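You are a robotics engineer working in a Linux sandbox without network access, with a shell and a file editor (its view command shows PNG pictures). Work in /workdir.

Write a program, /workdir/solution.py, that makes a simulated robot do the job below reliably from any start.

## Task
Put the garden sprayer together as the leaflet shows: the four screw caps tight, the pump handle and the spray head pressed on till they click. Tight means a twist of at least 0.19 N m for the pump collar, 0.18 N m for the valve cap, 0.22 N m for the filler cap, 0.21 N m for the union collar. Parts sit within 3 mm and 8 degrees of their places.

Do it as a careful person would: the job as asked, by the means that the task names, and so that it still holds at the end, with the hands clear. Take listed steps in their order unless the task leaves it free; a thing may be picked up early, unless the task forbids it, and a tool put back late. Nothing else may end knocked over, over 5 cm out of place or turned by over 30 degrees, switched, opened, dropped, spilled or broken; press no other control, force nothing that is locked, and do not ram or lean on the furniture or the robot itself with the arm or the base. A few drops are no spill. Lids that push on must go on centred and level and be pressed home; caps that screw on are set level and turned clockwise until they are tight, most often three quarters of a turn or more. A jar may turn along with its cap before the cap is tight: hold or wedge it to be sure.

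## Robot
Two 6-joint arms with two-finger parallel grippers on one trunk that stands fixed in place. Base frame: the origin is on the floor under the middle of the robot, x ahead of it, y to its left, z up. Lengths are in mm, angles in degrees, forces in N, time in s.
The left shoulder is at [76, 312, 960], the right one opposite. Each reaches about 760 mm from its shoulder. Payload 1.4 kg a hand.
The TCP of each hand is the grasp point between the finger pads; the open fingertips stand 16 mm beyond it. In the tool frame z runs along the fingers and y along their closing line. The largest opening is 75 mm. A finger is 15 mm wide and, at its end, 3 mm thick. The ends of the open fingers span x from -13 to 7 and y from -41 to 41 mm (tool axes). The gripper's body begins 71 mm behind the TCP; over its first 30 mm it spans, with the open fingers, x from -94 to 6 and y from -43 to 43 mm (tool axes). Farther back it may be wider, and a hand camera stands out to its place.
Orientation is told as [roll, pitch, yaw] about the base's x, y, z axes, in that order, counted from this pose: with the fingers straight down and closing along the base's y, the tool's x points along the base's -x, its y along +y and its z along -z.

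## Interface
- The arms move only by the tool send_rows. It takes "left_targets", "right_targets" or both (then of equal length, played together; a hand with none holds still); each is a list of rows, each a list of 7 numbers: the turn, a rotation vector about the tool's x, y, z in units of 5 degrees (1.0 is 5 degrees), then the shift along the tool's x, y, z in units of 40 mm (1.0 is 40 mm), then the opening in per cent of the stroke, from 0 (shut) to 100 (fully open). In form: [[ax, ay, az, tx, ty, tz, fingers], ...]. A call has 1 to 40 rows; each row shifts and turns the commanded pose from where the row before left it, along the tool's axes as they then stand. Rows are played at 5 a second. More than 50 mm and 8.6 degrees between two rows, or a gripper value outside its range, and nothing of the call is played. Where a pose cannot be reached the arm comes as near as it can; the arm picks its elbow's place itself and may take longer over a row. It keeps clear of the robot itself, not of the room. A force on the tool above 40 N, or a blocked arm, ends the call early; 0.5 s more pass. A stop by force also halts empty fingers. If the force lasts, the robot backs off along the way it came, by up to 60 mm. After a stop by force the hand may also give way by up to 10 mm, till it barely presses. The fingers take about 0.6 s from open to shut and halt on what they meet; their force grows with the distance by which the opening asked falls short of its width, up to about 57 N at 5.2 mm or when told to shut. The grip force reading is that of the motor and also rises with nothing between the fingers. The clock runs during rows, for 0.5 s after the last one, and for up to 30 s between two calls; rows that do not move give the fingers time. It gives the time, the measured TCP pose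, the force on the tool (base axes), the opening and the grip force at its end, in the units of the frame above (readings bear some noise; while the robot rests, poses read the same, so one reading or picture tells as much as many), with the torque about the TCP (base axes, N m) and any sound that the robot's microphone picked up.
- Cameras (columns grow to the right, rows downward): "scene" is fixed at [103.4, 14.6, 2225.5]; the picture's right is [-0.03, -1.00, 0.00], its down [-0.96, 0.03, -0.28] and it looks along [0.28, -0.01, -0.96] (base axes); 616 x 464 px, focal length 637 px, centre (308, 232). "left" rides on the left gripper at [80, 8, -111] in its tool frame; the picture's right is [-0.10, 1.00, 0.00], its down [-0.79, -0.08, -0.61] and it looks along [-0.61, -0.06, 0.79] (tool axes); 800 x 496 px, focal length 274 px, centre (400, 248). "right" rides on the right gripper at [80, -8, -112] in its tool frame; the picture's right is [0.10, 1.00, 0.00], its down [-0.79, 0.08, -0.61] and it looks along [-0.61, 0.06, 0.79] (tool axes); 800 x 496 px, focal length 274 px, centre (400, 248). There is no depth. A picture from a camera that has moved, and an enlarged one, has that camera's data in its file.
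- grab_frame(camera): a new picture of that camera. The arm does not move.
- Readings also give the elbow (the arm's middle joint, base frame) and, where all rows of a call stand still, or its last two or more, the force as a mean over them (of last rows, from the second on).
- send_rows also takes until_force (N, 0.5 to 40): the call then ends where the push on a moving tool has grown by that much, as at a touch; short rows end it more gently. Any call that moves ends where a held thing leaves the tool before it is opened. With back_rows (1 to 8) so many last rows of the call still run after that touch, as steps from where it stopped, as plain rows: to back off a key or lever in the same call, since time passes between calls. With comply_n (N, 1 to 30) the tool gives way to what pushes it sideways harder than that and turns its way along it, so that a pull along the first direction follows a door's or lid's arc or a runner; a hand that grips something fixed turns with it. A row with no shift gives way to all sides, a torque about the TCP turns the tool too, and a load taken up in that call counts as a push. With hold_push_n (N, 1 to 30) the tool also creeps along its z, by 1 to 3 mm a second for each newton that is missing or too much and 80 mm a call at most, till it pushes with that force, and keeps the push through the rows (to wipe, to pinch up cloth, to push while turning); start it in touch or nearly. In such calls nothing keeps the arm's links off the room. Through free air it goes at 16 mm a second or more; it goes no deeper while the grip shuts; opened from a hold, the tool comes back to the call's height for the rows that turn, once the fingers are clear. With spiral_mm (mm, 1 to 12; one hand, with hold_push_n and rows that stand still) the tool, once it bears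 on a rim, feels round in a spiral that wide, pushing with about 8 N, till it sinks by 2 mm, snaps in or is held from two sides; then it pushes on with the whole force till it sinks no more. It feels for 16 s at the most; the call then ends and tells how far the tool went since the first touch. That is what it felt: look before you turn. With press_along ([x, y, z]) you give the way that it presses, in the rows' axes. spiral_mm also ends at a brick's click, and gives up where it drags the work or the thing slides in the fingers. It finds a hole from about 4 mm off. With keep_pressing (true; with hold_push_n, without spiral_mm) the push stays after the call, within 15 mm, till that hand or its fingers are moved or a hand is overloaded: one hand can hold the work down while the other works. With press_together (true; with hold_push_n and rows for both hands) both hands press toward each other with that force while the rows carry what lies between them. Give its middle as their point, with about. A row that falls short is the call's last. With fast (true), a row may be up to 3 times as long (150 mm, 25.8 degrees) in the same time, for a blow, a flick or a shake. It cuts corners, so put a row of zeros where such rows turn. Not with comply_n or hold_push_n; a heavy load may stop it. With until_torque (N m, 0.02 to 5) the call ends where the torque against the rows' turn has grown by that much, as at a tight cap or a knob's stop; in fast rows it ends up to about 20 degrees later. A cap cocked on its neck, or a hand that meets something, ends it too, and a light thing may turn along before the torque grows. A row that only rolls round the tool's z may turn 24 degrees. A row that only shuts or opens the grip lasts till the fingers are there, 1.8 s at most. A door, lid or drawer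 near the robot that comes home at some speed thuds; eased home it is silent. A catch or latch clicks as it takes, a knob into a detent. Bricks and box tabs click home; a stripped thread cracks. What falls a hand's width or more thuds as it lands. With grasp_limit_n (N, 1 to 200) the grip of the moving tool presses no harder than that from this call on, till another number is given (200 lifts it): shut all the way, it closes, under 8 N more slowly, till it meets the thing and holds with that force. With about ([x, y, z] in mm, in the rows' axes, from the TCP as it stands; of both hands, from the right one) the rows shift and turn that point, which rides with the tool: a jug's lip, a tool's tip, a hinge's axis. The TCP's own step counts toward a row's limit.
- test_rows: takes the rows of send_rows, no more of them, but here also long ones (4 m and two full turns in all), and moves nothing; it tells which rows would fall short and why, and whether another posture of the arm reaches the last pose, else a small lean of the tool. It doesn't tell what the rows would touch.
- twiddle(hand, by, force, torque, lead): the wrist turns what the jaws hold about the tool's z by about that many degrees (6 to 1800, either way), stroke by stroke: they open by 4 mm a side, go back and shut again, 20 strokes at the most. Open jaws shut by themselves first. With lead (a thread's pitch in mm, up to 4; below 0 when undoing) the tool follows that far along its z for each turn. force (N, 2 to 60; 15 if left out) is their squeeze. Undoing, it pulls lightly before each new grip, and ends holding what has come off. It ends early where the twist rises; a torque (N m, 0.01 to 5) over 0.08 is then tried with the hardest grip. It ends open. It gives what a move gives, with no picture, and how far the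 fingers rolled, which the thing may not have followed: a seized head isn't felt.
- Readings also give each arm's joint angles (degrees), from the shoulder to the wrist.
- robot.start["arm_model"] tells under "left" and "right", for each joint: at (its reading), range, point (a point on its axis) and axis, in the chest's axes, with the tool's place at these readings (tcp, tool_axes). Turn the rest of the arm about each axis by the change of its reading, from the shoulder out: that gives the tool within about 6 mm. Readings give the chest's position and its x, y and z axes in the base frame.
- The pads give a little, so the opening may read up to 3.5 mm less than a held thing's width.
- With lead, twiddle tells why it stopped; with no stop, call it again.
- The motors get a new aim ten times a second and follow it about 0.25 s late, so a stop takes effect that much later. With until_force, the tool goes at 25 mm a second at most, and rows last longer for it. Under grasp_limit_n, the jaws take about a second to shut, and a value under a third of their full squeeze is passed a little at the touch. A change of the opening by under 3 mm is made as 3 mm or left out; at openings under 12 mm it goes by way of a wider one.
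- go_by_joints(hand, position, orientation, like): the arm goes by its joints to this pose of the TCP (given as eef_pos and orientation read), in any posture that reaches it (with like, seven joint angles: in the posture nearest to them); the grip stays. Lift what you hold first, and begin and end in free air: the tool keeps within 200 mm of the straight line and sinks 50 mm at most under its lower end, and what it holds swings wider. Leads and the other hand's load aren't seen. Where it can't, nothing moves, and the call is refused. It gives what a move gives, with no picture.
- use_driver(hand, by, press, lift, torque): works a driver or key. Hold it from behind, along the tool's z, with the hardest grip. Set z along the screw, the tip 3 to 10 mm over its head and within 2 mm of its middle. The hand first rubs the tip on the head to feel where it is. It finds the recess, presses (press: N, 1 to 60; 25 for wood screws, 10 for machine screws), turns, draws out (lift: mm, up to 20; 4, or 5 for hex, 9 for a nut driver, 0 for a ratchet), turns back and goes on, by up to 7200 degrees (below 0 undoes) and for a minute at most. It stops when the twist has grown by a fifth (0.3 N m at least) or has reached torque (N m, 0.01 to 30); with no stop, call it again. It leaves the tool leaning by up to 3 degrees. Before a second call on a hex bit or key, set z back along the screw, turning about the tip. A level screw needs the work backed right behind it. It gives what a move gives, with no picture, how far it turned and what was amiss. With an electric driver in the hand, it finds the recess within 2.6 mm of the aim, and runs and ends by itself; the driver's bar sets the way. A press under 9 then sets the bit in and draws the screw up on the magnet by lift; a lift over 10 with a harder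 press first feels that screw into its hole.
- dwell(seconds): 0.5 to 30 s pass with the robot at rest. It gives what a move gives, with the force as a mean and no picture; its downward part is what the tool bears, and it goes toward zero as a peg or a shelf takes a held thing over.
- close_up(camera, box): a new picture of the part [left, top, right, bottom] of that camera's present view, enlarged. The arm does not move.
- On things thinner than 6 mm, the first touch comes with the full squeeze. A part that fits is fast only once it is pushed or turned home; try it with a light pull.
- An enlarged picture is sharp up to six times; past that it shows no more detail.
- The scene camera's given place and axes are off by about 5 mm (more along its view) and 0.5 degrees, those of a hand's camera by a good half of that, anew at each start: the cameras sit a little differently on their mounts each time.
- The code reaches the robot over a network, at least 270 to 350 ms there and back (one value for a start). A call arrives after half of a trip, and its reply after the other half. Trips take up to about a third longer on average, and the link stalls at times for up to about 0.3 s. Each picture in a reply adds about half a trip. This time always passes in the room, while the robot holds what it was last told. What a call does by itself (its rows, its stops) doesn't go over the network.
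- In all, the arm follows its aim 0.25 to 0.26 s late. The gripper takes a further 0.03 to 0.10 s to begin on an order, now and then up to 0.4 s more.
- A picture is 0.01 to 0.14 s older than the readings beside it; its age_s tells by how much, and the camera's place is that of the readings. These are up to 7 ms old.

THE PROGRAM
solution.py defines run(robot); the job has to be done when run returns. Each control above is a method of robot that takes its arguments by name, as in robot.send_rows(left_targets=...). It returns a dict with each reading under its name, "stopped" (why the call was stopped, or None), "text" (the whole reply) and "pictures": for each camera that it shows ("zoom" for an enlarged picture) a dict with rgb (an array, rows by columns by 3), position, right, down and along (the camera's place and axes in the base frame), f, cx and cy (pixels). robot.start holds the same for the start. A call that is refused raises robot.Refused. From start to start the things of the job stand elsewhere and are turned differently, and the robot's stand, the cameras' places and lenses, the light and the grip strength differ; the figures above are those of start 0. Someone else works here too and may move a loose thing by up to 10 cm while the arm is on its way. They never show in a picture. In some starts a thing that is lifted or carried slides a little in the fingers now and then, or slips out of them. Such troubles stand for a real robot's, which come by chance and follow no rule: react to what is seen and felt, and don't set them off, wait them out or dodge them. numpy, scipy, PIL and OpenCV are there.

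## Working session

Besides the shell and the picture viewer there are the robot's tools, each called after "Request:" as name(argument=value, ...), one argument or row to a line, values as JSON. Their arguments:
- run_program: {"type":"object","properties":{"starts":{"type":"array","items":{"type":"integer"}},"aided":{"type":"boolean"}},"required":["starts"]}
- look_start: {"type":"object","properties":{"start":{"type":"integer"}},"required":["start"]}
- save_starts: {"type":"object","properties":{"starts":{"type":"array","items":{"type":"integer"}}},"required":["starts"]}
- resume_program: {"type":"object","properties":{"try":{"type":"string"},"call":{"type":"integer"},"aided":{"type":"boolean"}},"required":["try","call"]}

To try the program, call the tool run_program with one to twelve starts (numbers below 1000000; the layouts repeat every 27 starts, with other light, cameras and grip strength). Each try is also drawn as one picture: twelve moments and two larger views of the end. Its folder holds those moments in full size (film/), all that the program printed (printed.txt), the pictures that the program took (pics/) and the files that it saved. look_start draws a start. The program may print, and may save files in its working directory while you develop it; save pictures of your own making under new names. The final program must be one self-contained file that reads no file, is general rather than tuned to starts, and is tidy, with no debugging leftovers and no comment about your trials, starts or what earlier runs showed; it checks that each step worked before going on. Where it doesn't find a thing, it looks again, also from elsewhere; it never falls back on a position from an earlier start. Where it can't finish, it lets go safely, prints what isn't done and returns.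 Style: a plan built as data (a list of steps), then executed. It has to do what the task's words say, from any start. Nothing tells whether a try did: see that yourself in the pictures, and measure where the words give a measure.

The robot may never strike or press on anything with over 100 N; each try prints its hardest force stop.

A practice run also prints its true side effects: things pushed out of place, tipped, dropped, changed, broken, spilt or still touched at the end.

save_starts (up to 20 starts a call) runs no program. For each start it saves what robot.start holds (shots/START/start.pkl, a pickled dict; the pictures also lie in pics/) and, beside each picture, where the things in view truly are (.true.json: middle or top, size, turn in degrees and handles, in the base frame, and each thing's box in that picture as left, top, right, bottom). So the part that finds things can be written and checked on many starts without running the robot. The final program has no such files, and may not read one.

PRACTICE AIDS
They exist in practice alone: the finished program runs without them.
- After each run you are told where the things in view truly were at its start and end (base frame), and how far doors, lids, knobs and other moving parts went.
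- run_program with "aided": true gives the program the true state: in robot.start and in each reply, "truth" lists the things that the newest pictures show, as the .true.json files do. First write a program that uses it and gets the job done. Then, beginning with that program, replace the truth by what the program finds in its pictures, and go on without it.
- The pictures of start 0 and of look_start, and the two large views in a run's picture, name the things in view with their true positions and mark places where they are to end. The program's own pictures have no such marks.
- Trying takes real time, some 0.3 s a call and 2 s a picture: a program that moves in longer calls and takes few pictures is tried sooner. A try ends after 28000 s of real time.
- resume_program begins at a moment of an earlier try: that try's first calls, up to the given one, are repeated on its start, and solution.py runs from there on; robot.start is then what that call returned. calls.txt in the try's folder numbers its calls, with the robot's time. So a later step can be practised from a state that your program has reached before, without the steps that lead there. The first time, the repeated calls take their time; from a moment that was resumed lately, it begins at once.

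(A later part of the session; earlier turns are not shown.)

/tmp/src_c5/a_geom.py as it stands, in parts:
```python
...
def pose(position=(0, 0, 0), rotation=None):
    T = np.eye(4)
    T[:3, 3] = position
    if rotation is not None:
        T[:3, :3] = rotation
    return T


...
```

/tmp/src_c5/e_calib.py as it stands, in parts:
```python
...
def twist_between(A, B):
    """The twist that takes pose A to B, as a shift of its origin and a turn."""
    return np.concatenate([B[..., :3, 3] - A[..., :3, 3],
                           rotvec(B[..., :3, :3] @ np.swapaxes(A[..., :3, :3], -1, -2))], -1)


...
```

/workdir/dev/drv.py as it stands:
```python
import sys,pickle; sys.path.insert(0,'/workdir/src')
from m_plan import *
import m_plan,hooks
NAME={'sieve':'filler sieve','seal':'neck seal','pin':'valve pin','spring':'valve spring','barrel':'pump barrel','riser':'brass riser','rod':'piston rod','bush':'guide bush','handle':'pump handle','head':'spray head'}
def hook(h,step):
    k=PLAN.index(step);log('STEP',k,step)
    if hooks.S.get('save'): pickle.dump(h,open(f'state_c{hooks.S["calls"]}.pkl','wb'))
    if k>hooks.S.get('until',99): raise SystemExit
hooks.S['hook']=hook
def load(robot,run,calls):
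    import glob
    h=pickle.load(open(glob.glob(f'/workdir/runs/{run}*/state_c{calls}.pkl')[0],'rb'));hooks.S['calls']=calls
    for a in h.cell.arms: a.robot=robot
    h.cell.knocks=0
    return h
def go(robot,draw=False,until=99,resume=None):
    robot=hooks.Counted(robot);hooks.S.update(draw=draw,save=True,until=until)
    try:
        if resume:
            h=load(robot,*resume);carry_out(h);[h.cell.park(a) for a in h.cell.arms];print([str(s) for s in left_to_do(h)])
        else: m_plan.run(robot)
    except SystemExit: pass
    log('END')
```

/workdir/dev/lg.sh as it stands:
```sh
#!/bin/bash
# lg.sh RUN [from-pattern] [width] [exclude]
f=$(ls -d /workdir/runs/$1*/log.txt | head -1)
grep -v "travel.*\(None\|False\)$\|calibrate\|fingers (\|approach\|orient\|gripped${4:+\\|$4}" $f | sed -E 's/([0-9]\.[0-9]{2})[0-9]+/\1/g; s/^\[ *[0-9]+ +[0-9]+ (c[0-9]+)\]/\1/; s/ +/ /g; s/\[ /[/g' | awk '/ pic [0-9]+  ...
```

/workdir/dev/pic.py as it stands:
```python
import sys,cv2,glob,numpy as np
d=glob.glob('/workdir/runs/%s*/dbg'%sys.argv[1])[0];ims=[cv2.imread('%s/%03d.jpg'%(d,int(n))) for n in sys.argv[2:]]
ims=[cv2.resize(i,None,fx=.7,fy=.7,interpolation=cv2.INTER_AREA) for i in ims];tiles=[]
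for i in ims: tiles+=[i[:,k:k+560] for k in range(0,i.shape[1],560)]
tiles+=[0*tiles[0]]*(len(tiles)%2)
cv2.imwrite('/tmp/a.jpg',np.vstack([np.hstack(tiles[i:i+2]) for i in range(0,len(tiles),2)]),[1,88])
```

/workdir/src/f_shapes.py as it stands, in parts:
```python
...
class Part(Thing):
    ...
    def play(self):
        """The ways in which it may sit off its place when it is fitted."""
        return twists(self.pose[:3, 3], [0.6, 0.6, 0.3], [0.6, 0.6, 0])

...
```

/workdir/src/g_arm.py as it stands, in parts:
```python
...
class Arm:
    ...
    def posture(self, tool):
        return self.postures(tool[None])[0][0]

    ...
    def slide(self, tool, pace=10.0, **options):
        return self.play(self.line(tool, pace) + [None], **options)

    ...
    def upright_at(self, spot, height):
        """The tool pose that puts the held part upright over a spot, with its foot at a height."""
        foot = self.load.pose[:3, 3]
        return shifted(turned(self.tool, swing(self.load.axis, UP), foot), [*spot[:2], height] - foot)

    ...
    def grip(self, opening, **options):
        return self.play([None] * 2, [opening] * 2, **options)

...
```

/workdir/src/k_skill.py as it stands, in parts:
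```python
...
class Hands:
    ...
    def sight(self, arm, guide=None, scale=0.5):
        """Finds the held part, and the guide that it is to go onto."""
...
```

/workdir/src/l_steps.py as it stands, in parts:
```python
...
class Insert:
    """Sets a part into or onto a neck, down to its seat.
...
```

```bash
cd /workdir; dev/lg.sh 025 . 170 "stroke.*False\|look \|at grasp" | awk '/ cap \(/{n++; if(n%3!=1)next}{print}' | head -70
```

```text
c544 STEP 12 screw the valve cap tight
c544 screw valve cap right (1.0, 15.9, 42, 18.0, 8, 16.0) 40.0 [19.96 57.95 34.94 44.55 13.98 -12.45]
c559 cap (0.95, 163) [0. -0.15 853.32] 0.2 #5
c592 cap (0.96, 165) [-0.06 -0.26 850.32] 0.16 #8
c625 cap (0.93, 165) [-0.1 -0.3 847.28] 0.35 #11
c655 TEXT stopped in row 7 (right hand): the torque grew by the amount asked; the commanded pose is now the measured one
c655 stroke 28.96 True -0.34 [3.1 1.9 3.2]
c658 cap (0.92, 153) [-0.09 0.01 844.4 ] 0.28 #14
c660 TEXT stopped in row 3 (right hand): the torque grew by the amount asked; the commanded pose is now the measured one
c660 stroke 0.14 True -0.39 [-6.6 -0.7 -1.3]
c661 more 10.62 0.18 [6.9 1.2 0.1]
c664 TEXT stopped in row 3 (right hand): the torque grew by the amount asked; the commanded pose is now the measured one
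c664 stroke -0.79 True -0.25 [-6. -1.6 -1.9]
c665 more 9.89 0.41 [7.3 0.9 1.4]
c670 STEP 13 fit the union collar
c670 union collar right (1.0, 16.45, 42, 24.4, 8, 16.5) 0.52 28 [-7.81 27.43 113.11 -4.6 4.1 -0.91]
c687 sight (0.88, 111) (0.97, 122) off [0.73 0.29 932.53] guide [0.72 1.02] lean [0.03 -0.42] F [1.3 -0.2 1.1] hand [14.96 0.21 25.32] #21
c690 sight (0.91, 115) (0.91, 121) off [1.63 0.61 924.54] guide [0.71 0.99] lean [0.01 0.16] F [0.9 0.3 1.1] hand [15.06 0.17 25.15] #22
c693 sight (0.90, 122) (0.93, 120) off [0.37 0.78 923.92] guide [0.77 1. ] lean [-0.06 -0.19] F [1.2 0.9 0.9] hand [14.97 0.17 25.37] #23
c698 sight (0.94, 145) None off [1.23 1.17 888.28] guide None lean [-0.01 0.32] F [0.4 0. 0.8] hand [14.96 0.11 25.32] #24
c702 sight (0.95, 142) None off [0.78 0.23 865.34] guide None lean [-0.05 0.03] F [-0.5 -0.3 1.2] hand [14.68 0.16 25.71] #25
c707 measure union collar (0.97, 182) [0.25 -0.32 852.99] 0.46 -110.93 #26
c707 STEP 14 screw the union collar tight
c707 screw union collar right (1.0, 16.45, 50, 15.4, 8, 25.0) 80.0 [0.91 39. 72.34 28.35 35.84 -33.52]
c732 cap (0.96, 175) [-0.01 -0.07 850.64] 0.31 #32
c765 cap (0.94, 175) [-0.44 -0.38 844.69] 0.37 #35
c767 TEXT stopped in row 14 (right hand): the torque grew by the amount asked; the commanded pose is now the measured one
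c767 stroke 64.09 True -0.4 [1.1 1.9 0.8]
c768 more 74.52 0.43 [0. -3.4 0.1]
c773 STEP 15 fit the pump collar
c773 pump collar right (1.0, 28.85, 60, 37.8, 8, 12.0) 0.79 28 [38.65 62.31 56.2 -0.7 5.31 -0.23]
c788 sight (0.93, 157) (0.98, 66) off [0.56 -1.29 938.27] guide [1.14 0.64] lean [0.07 -0.5 ] F [2.9 1.2 -0.5] hand [30.99 0.2 25.97] #42
c794 sight (0.94, 164) (0.93, 48) off [0.72 2.06 926.98] guide [1.05 0.67] lean [-0.09 0.1 ] F [-0.3 -0.2 1.3] hand [30.9 0.18 26.02] #43
c800 sight (0.95, 164) (0.95, 49) off [0.77 0.76 927.11] guide [0.97 0.64] lean [-0.15 0.27] F [0.6 0.2 1.6] hand [30.84 0.17 26.01] #44
c807 sight (0.94, 233) None off [1.11 1.38 879.49] guide None lean [-0.09 -0.26] F [-0.1 -0.7 1.8] hand [30.96 0.21 26.01] #45
c810 sight (0.96, 250) None off [0.64 -1.9 868.32] guide None lean [-0.04 0.07] F [-0.7 0.3 1.2] hand [30.88 0.16 26.25] #46
c815 measure pump collar (0.91, 314) [-0.03 -1.29 852.89] 0.29 -167.81 #47
c815 STEP 16 screw the pump collar tight
c815 screw pump collar right (1.0, 28.85, 42, 34.8, 8, 16.5) 100.0 [9.63 52.3 39.14 61.48 35.77 -48.43]
c841 cap (0.92, 293) [0.34 -0.16 849.91] 0.24 #53
c868 TEXT stopped in row 10 (right hand): the torque grew by the amount asked; the commanded pose is now the measured one
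c868 stroke 53.38 True -0.24 [-2.5 -1. 0.2]
c869 more 64.03 0.42 [-4.4 -3.3 2.6]
c872 cap (0.87, 268) [0.46 0.17 844.08] 0.18 #56
c874 STEP 17 fit the head
c874 head right (1.0, 13, 70, 7.0, 8, 29.0) 0.66 28 [-18.99 49.59 76.86 71.65 25.59 -3.09]
c891 sight (0.87, 122) (0.92, 76) off [-5.39 -1.07 934.15] guide [-0.14 1.1 ] lean [0.47 -0.47] F [-2.6 -0.3 0.2] hand [5.64 -0.36 8.32] #62
c895 sight (0.84, 129) (0.95, 71) off [-0.52 1.9 923.94] guide [-0.17 1.1 ] lean [0.17 -0.44] F [0.2 0.4 1.5] hand [5.53 -0.25 8.46] #63
c898 sight (0.86, 142) None off [1.85 1.22 919.06] guide None lean [-0.04 0.53] F [-4.7 -1.6 4.4] hand [5.59 -0.12 8.37] #64
c898 blocked at 920.7
c901 sight (0.89, 133) None off [0.48 0.82 917.19] guide None lean [0.11 0.25] F [-4. 0.6 2.8] hand [5.55 -0.22 8.53] #65
c906 measure head (0.27, 224) [7.69 0.11 913.21] 4.91 56.39 #66
c908 measure head (0.24, 215) [8.89 0.01 913.2 ] 4.96 60.34 #67
c908 TROUBLE fit the head : the head isn't seen on its neck
c908 STEP 17 fit the head
c910 inspect head [0. -76. 945.1]
c916 finding head [19.89 -58.79 924.46] 3.35 [-0.01 -0.34 0.01 24.49] True #69
c916 sweep [18. -156. 762.] 0.68
c919 sweep [24. 27. 837.2] 0.50 #70
c922 sweep [84. -42. 762.] 0.34 #71
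c925 sweep [15. 21. 837.2] 0.15 #72
c929 finding head [84.68 -108.8 773.88] 90.25 [54.97 0.39 0.86 21.81] False #73
c929 TROUBLE fit the head : the head can't be grasped
c929 STEP 17 fit the head
c931 inspect head [84. -108. 777.]
c937 finding head [84.95 -108.82 773.36] 90.11 [32.41 0.4 0.79 18.37] True #75
c937 TROUBLE fit the head : the head can't be grasped
c937 STEP 17 fit the head
c938 inspect head [84. -108. 777.]
c944 finding head [84.51 -108.95 774. ] 90.28 [40.3 0.41 0.82 12.44] True #77
```

```bash
cd /workdir; python dev/pic.py 025 63 65 66
```

```text
(no output)
```

View /tmp/a.jpg

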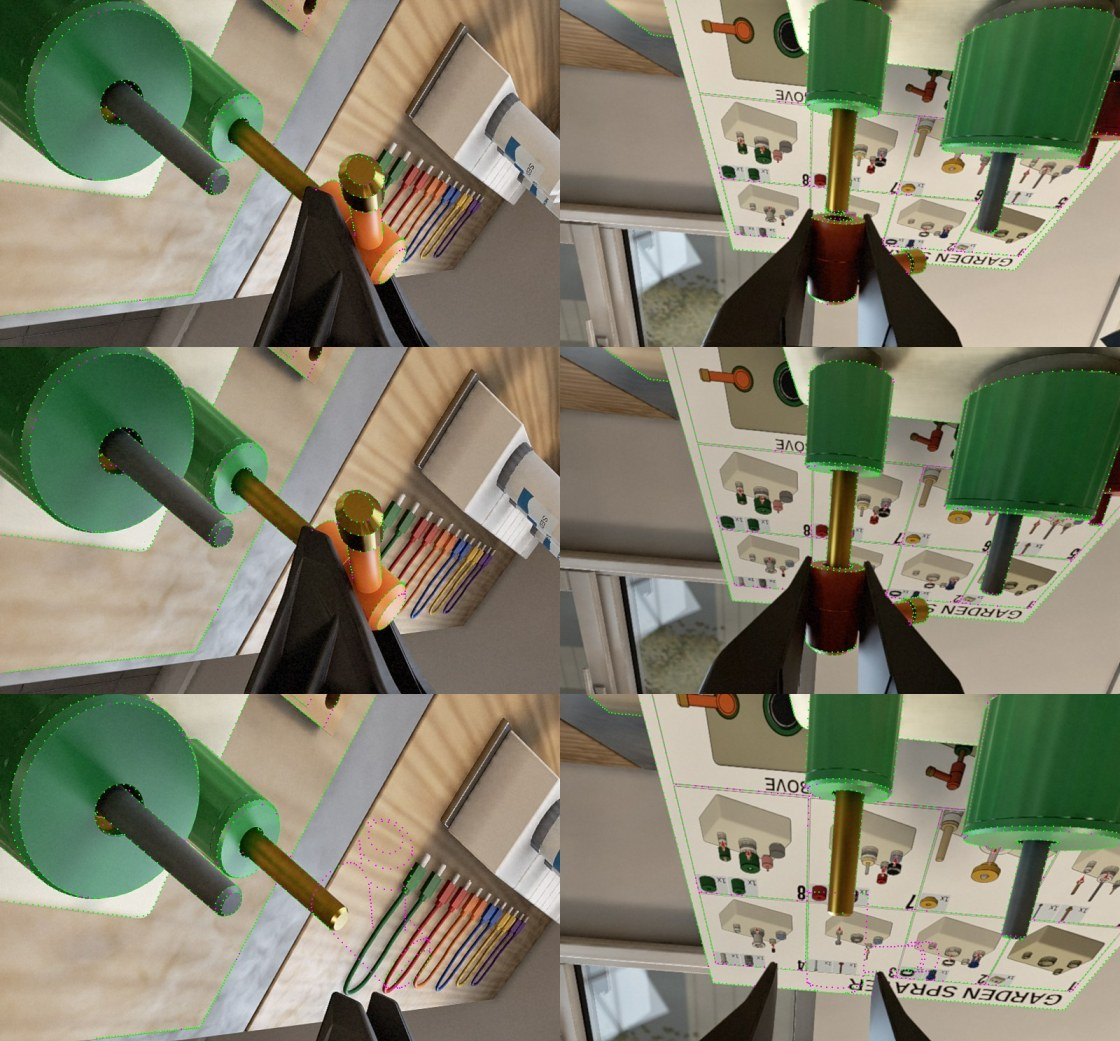

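```bash
cd /workdir; wc -l runs/025_start2/calls.txt; sed -n '1,2p;352,362p' runs/025_start2/calls.txt | cut -c1-260; grep -n "c90[2-5]" runs/025_start2/log.txt | cut -c1-200; ls runs/025_start2/*.pkl
```

```text
981 runs/025_start2/calls.txt
1 1.8 s go_by_joints
2 4.3 s send_rows
352 792.6 s send_rows
353 792.9 s close_up
354 795.5 s send_rows
355 797.4 s send_rows
356 799.5 s send_rows
357 806.3 s send_rows
358 806.6 s grab_frame
359 813.1 s send_rows
360 813.4 s grab_frame
361 814.3 s close_up
362 814.8 s close_up
runs/025_start2/state_c544.pkl
runs/025_start2/state_c670.pkl
runs/025_start2/state_c707.pkl
runs/025_start2/state_c773.pkl
runs/025_start2/state_c815.pkl
runs/025_start2/state_c874.pkl
runs/025_start2/state_c908.pkl
runs/025_start2/state_c929.pkl
runs/025_start2/state_c937.pkl
runs/025_start2/state_c944.pkl
runs/025_start2/state_c951.pkl
runs/025_start2/state_c958.pkl
runs/025_start2/state_c965.pkl
runs/025_start2/state_c972.pkl
```

```bash
cd /workdir; cat > solution.py <<'E'
import sys; sys.path.insert(0,'/workdir/dev')
from drv import *
old=Insert.lower
def lower(self,hands,arm):
    spot=old(self,hands,arm);part=arm.load
    start,steer=arm.upright_at(spot,part.pose[2,3]),np.zeros(6);arm.grip(0,grasp_limit_n=200)
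    for depth in np.arange(2,44,2.0):
        aim=pose(start[:3,3]-UP*depth+steer[:3],rot(steer[3:])@start[:3,:3])
        halted=arm.play([arm.posture(aim),None],touching=True)
        drift=twist_between(arm.tool,start);steer+=0.6*drift*[1,1,0,1,1,1]
        log('  push',depth,drift*[1,1,1,57,57,57],arm.force,part.pose[2,3])
        if halted or arm.force[2]>30 or 'snap' in arm.heard: break
    hands.sight(arm);arm.slide(pose(start[:3,3]-UP*drift[2],start[:3,:3]),4.,touching=True);hands.sight(arm)
    raise SystemExit
Insert.lower=lower
def run(robot): go(robot,draw=True,resume=('025',874))
E
```

```text
(no output)
```

Request:
resume_program(
  try="025_start2",
  call=874,
)

```text
start 2: the program ran to its end; ended at 3097 s after 419 calls; force stops 0; side effects: none; picture: runs/026_start2/film.png
truly, at the start (base frame, mm): neck seal middle [390.0, 118.0, 768.0], turned -114.0 degrees; pump barrel middle [722.0, 182.0, 808.0], turned -117.0 degrees; piston rod middle [660.0, 62.0, 832.0], turned -90.0 degrees; guide bush middle [519.0, 36.0, 770.0], turned 161.0 degrees; valve pin middle [448.0, 127.0, 786.0], turned -22.0 degrees; valve spring middle [408.0, 25.0, 772.0], turned 131.0 degrees; filler sieve middle [409.0, -188.0, 783.0], turned 19.0 degrees; dip tube middle [660.0, -323.0, 811.0], turned -90.0 degrees; brass riser middle [480.0, -118.0, 793.0], turned -87.0 degrees; pump collar middle [575.0, 132.0, 783.0], turned -90.0 degrees; pump handle middle [477.0, 184.0, 777.0], turned 94.0 degrees; valve cap middle [464.0, 35.0, 775.0], turned 100.0 degrees; filler cap middle [467.0, -249.0, 774.0], turned 2.0 degrees; union collar middle [497.0, -348.0, 778.0], turned 42.0 degrees; spray head middle [396.0, -311.0, 773.0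], turned 68.0 degrees; sprayer tank middle [600.0, -133.0, 809.0], turned -90.0 degrees
truly, at the end (base frame, mm): piston rod middle [601.0, -132.0, 854.0], turned -103.0 degrees; valve pin middle [642.0, -56.0, 864.0], turned -48.0 degrees; brass riser middle [600.0, -207.0, 889.0], turned -105.0 degrees; pump collar middle [600.0, -132.0, 865.0], turned -114.0 degrees; pump handle middle [478.0, 184.0, 777.0], turned 94.0 degrees; valve cap middle [642.0, -56.0, 857.0], turned 65.0 degrees; filler cap middle [570.0, -56.0, 854.0], turned 15.0 degrees; union collar middle [600.0, -208.0, 860.0], turned 40.0 degrees; spray head middle [639.0, -292.0, 773.0], turned -148.0 degrees; sprayer tank middle [600.0, -132.0, 809.0], turned -90.0 degrees; red tea towel middle [721.0, 474.0, 782.0], its own corners [[674.0, 604.0, 751.0], [704.0, 445.0, 751.0], [769.0, 421.0, 757.0], [738.0, 540.0, 815.0]], 14% lying open; garden sprayer board middle [646.0, -133.0, 773.0], turned -90.0 degrees; green tube middle [481.0, -734.0, 754.0]; green plug middle [587.0, -704.0, 756.0], turned -90.0 degrees
fit the head: the head isn't seen in the hand
there is no place for the head
there is no place for the head
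there is no place for the head
fit the head: the head isn't where it was
there is no place for the head
there is no place for the head
there is no place for the head
fit the head: the head isn't where it was
there is no place for the head
there is no place for the head
there is no place for the head
fit the head: the head can't be grasped
there is no place for the head
there is no place for the head
there is no place for the head
fit the head: the head isn't where it was
there is no place for the head
there is no place for the head
there is no place for the head
fit the head: the head isn't found
there is no place for the head
there is no place for the head
there is no place for the head
fit the head: the head isn't where it was
there is no place for the head
there is no place for the head
there is no place for the head
fit the head: the head isn't where it was
there is no place for the head
there is no place for the head
there is no place for the head
fit the head: the head isn't where it was
there is no place for the head
there is no place for the head
there is no place for the head
['fit the head', 'press the head on', 'fit the handle', 'press the handle on']
```

```bash
cd /workdir; dev/lg.sh 026 sight 170 | tail -30
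```

```text
c1229 sweep [-144. -348. 750.] 0.14 #105
c1232 finding head [84.76 -123.9 808.66] 68.7 [0. -0.02 0. 0. ] False #106
c1232 inspect head [82.92 -149.97 777. ]
c1238 finding head [38.9 -159.16 773.05] 90.36 [37. 0.38 0.79 28.83] True #108
c1238 head right (0.0, 6.05, -45, 34.0, 16, 8.5) 1.31 28 [-8.01 51.09 74.42 10.08 30.44 -25.79]
c1241 look head (0.42, 115) [9.41 5.65 1.09] 0.47 nudge (1.28, 0.25) #110
c1241 TROUBLE fit the head : the head isn't where it was
c1241 STEP 17 fit the head
c1242 inspect head [-222. -225. 765.]
c1248 sweep [-189. -396. 750.] 0.78 #112
c1251 sweep [-108. -390. 750.] 0.19 #113
c1254 finding head [62.59 -143.39 777.05] 88.16 [6.95 0.18 0.91 0. ] False #114
c1254 inspect head [69.54 -139.52 777. ]
c1261 finding head [39.8 -164.02 774.26] 20.34 [-10.22 -0.08 0.77 48.45] True #116
c1261 inspect head [31.09 -180.81 777. ]
c1267 finding head [39.05 -160.52 777.4 ] 118.86 [11.18 0.08 0.71 36.18] True #118
c1267 head right (0.0, 6.05, -60, 39.0, 16, 6.0) 1.23 28 [-5.49 54.57 59.9 32.59 21.91 -30.17]
c1270 look head (0.33, 110) [2.11 -0.46 2.5 ] 0.93 nudge (1.19, 0.10) #120
c1270 TROUBLE fit the head : the head isn't where it was
c1270 STEP 17 fit the head
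c1271 inspect head [-219. -228. 765.]
c1277 sweep [-159. -15. 762.] 1.16 #122
c1280 sweep [-135. -15. 762.] 0.27 #123
c1283 finding head [52.46 -165.6 775.2 ] 45.49 [4.69 0.11 0.85 0. ] False #124
c1283 inspect head [65.28 -157.83 777. ]
c1289 finding head [39.68 -159.85 779.48] 90.43 [19.18 0.09 0.77 47.64] True #126
c1289 head right (0.0, 6.05, -60, 39.0, 16, 6.0) 1.37 28 [2.79 56.52 52.08 42.11 -3.25 -36.22]
c1292 look head (0.29, 131) [-13.41 5.48 -0.94] 3.17 nudge (0.43, 0.32) #128
c1292 TROUBLE fit the head : the head isn't where it was
c1293 END
```

```bash
cd /workdir; dev/lg.sh 026 . 170 | head -42
```

```text
c874 STEP 17 fit the head
c874 head right (1.0, 13, 70, 7.0, 8, 29.0) 0.66 28 [-18.99 49.59 76.86 71.65 25.59 -3.09]
c879 look head (0.95, 139) [-1.49 -0. 0.37] 0.78 nudge (2.29, 0.43) #2
c882 look head (0.93, 119) [0.15 0.41 -0.44] 0.45 nudge (2.13, 0.38) #3
c883 at grasp [0.11 0.3 0.56 0.2 -0.23 -0.07]
c891 sight (0.82, 133) (0.92, 76) off [-4.26 -0.33 932.51] guide [-0.12 1.07] lean [-0.01 -1.24] F [-0.5 0.8 0.7] hand [7.85 -0.16 9.42] #6
c894 sight (0.89, 128) (0.91, 72) off [-0.13 1.16 923.37] guide [-0.17 1.03] lean [0.09 0.13] F [0.7 -0.3 1.1] hand [7.79 -0.12 9.51] #7
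c897 sight (0.89, 137) None off [0.5 0.94 917.25] guide None lean [0.07 0.29] F [-6.1 -0.5 3.2] hand [7.79 -0.03 9.55] #8
c899 push 2.0 [-0.96 0.14 0.85 -0.05 0.47 0.11] [-5.8 -1.3 3.9] 916.45
c900 push 4.0 [-1.03 0.13 0.84 -0.05 0.48 0.11] [-8. -1.4 6.5] 916.46
c901 push 6.0 [-1.36 0.03 0.56 -0.05 0.41 0.12] [-8.3 -1.1 5.9] 916.74
c902 push 8.0 [-1.09 0.09 0.86 -0.13 0.74 0.12] [-5.2 0. 6.1] 916.47
c903 push 10.0 [-1.06 0.05 1.07 -0.14 0.74 0.1 ] [-8.5 -0.4 6.4] 916.27
c904 push 12.0 [-1.53 -0.06 1.09 -0.13 0.71 0.1 ] [-10.4 -1.6 7.1] 916.24
c905 push 14.0 [-1.41 -0.03 1.49 -0.12 0.65 0.1 ] [-6.8 -0.4 8.1] 915.83
c906 push 16.0 [-1.74 -0.11 1.59 -0.18 0.94 0.1 ] [-9.1 -1.3 8.6] 915.77
c907 push 18.0 [-1.93 -0.18 1.7 -0.17 0.92 0.08] [-10.9 -2. 8. ] 915.66
c908 push 20.0 [-3.06 -0.58 1.4 -0.16 0.81 0.04] [-11.1 -3.8 9.6] 915.94
c909 push 22.0 [-3.2 -0.61 1.21 -0.18 0.92 0.03] [-8. -0.7 9.3] 916.14
c910 push 24.0 [-2.04 -0.34 2.94 -0.13 0.72 0.03] [-6.5 -0.8 9.7] 914.39
c911 push 26.0 [-1.58 0.1 3.75 -0.13 0.61 0.01] [-8.1 -1.3 11.1] 913.57
c912 push 28.0 [-1.3 0.17 4.14 -0.1 0.49 0.01] [-8.6 -0.8 11.3] 913.17
c913 push 30.0 [-0.59 -0.48 4.77 -0.13 0.58 -0.07] [-8.4 -1.8 12.2] 912.54
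c914 push 32.0 [-0.57 -0.48 5.07 -0.11 0.5 -0.07] [-11.2 -2. 12.2] 912.23
c915 push 34.0 [-0.84 -0.11 5.87 -0.09 0.4 -0.03] [-11.6 -0.5 12.8] 911.42
c916 push 36.0 [-2.02 -0.39 5.68 -0.09 0.4 -0.02] [-12.2 -2.4 14.6] 911.61
c917 push 38.0 [-2.4 -0.83 5.9 -0.15 0.83 0.09] [-11.1 -1.6 15.6] 911.44
c918 push 40.0 [-2.51 -0.1 6.1 -0.15 0.82 0.17] [-10.1 -0.3 15.2] 911.25
c919 push 42.0 [-2.1 0.12 6.78 -0.11 0.68 0.18] [-11. -0.6 14.3] 910.54
c921 sight (0.89, 132) None off [3. 0.87 914.83] guide None lean [0.04 1.17] F [-11. -0.6 14.3] hand [7.58 0.02 9.71] #9
c924 sight (0.46, 137) None off [2.9 1.63 912.28] guide None lean [-0.44 -0.93] F [-4.7 -1.5 0.3] hand [7.41 0.09 9.94] #10
c926 sight (0.66, 154) None off [0.32 1.69 909.12] guide None lean [0.15 -0.82] F [-4.7 -1.5 0.3] hand [11.13 -0.2 8.71] #11
c928 sight (0.61, 161) None off [-3.02 2.62 910.04] guide None lean [-1.62 -5.59] F [-4.7 -1.5 0.3] hand [11.03 0.71 5.56] #12
c928 TROUBLE fit the head : the head isn't seen in the hand
c931 STEP 17 fit the head
c931 head right (1.0, 13, 50, 7.0, 8, 38.5) 0.55 28 [7.07 27.2 75.22 27.08 10.1 -5.68]
c936 look head (0.33, 121) [2.73 6.86 -0.24] 5.67 nudge (0.49, 0.17) #14
c936 TROUBLE fit the head : the head isn't where it was
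c939 STEP 17 fit the head
c940 inspect head [-213. -222. 777.]
c946 sweep [-243. -342. 750.] 0.21 #16
c949 finding head [29.44 -468.99 762.72] 24.13 [0. -0.52 0. 0. ] False #17
```

```bash
cd /workdir; python dev/pic.py 026 9 10 14
```

```text
(no output)
```

View /tmp/a.jpg

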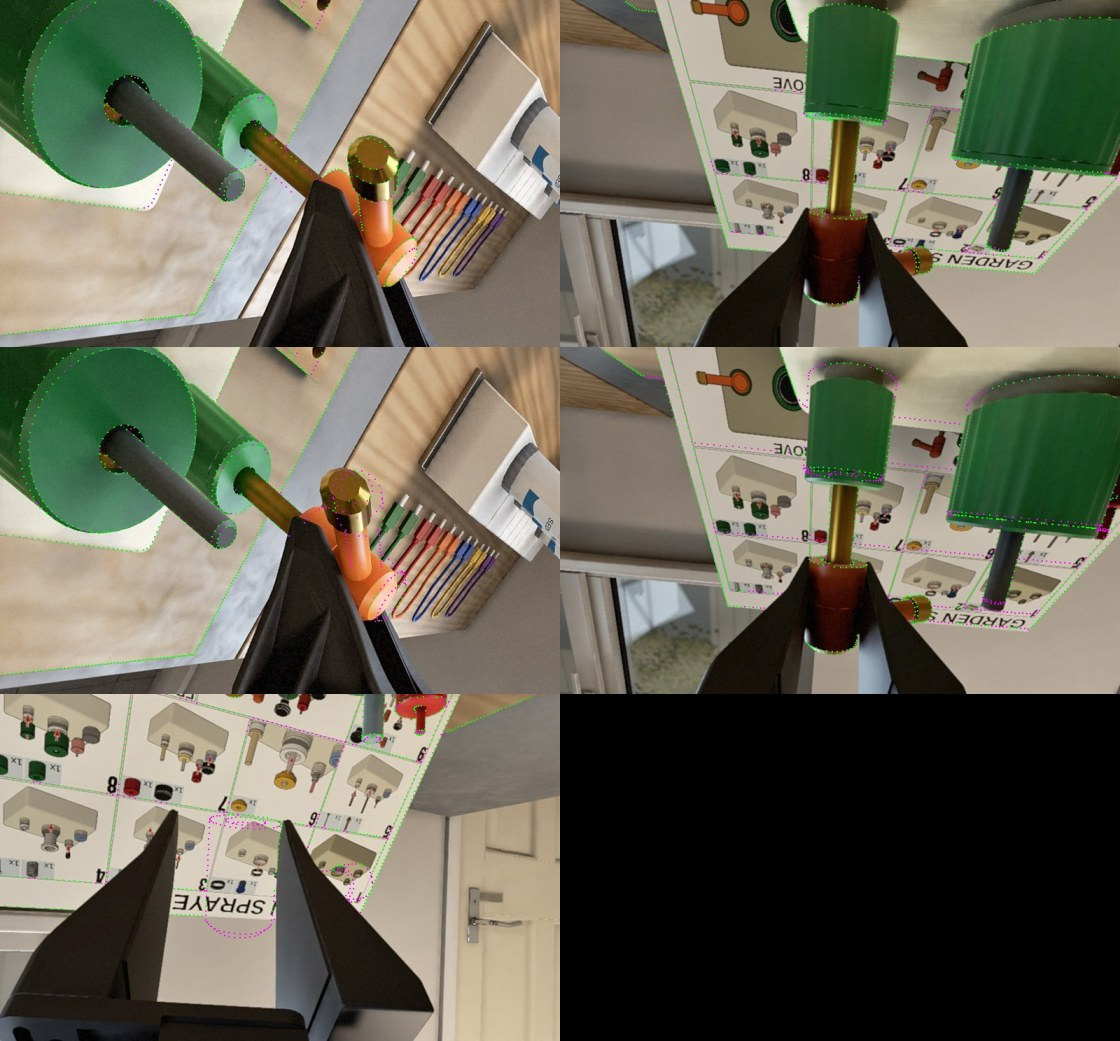

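```bash
cd /workdir; wc -l src/*.py; ls dev; ls runs | tail -30; cat solution.py
```

```text
    92 src/a_geom.py
    90 src/b_chain.py
   207 src/c_solids.py
   268 src/d_fit.py
    88 src/e_calib.py
   228 src/f_shapes.py
   280 src/g_arm.py
   315 src/h_cell.py
    32 src/hooks.py
   361 src/i_find.py
   226 src/j_grasp.py
   193 src/k_skill.py
   287 src/l_steps.py
    82 src/m_plan.py
  2749 total
L6.pkl
P13.pkl
P15.pkl
P9.pkl
__pycache__
col.py
drv.py
ed.py
exp1.py
f1.py
f2.py
f3.py
f4.py
fake.py
fr1.py
fr2.py
fr3.py
fr4.py
fr5.py
fr6.py
fr7.py
lg.sh
mos.py
p1.py
p2.py
pfit.py
pic.py
pl.py
rb.py
ref.png
sfm.py
sv.py
t1.py
t10.py
t11.py
t12.py
t13.py
t14.py
t15.py
t16.py
t17.py
t18.py
t2.py
t20.py
t3.py
t4.py
t5.py
t6.py
t7.py
t8.py
t9.py
viz.py
010_start77
010_start78
010_start80
011_start1
012_start1
013_start1
014_start1
015_start1
016_start1
017_start1
018_start1
019_start1
020_start1
021_start1
022_start5
023_start54
023_start58
023_start59
023_start64
023_start71
023_start72
023_start73
023_start75
023_start76
023_start77
023_start78
023_start80
024_start2
025_start2
026_start2
import sys; sys.path.insert(0,'/workdir/dev')
from drv import *
old=Insert.lower
def lower(self,hands,arm):
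    spot=old(self,hands,arm);part=arm.load
    start,steer=arm.upright_at(spot,part.pose[2,3]),np.zeros(6);arm.grip(0,grasp_limit_n=200)
    for depth in np.arange(2,44,2.0):
        aim=pose(start[:3,3]-UP*depth+steer[:3],rot(steer[3:])@start[:3,:3])
        halted=arm.play([arm.posture(aim),None],touching=True)
        drift=twist_between(arm.tool,start);steer+=0.6*drift*[1,1,0,1,1,1]
        log('  push',depth,drift*[1,1,1,57,57,57],arm.force,part.pose[2,3])
        if halted or arm.force[2]>30 or 'snap' in arm.heard: break
    hands.sight(arm);arm.slide(pose(start[:3,3]-UP*drift[2],start[:3,:3]),4.,touching=True);hands.sight(arm)
    raise SystemExit
Insert.lower=lower
def run(robot): go(robot,draw=True,resume=('025',874))
```

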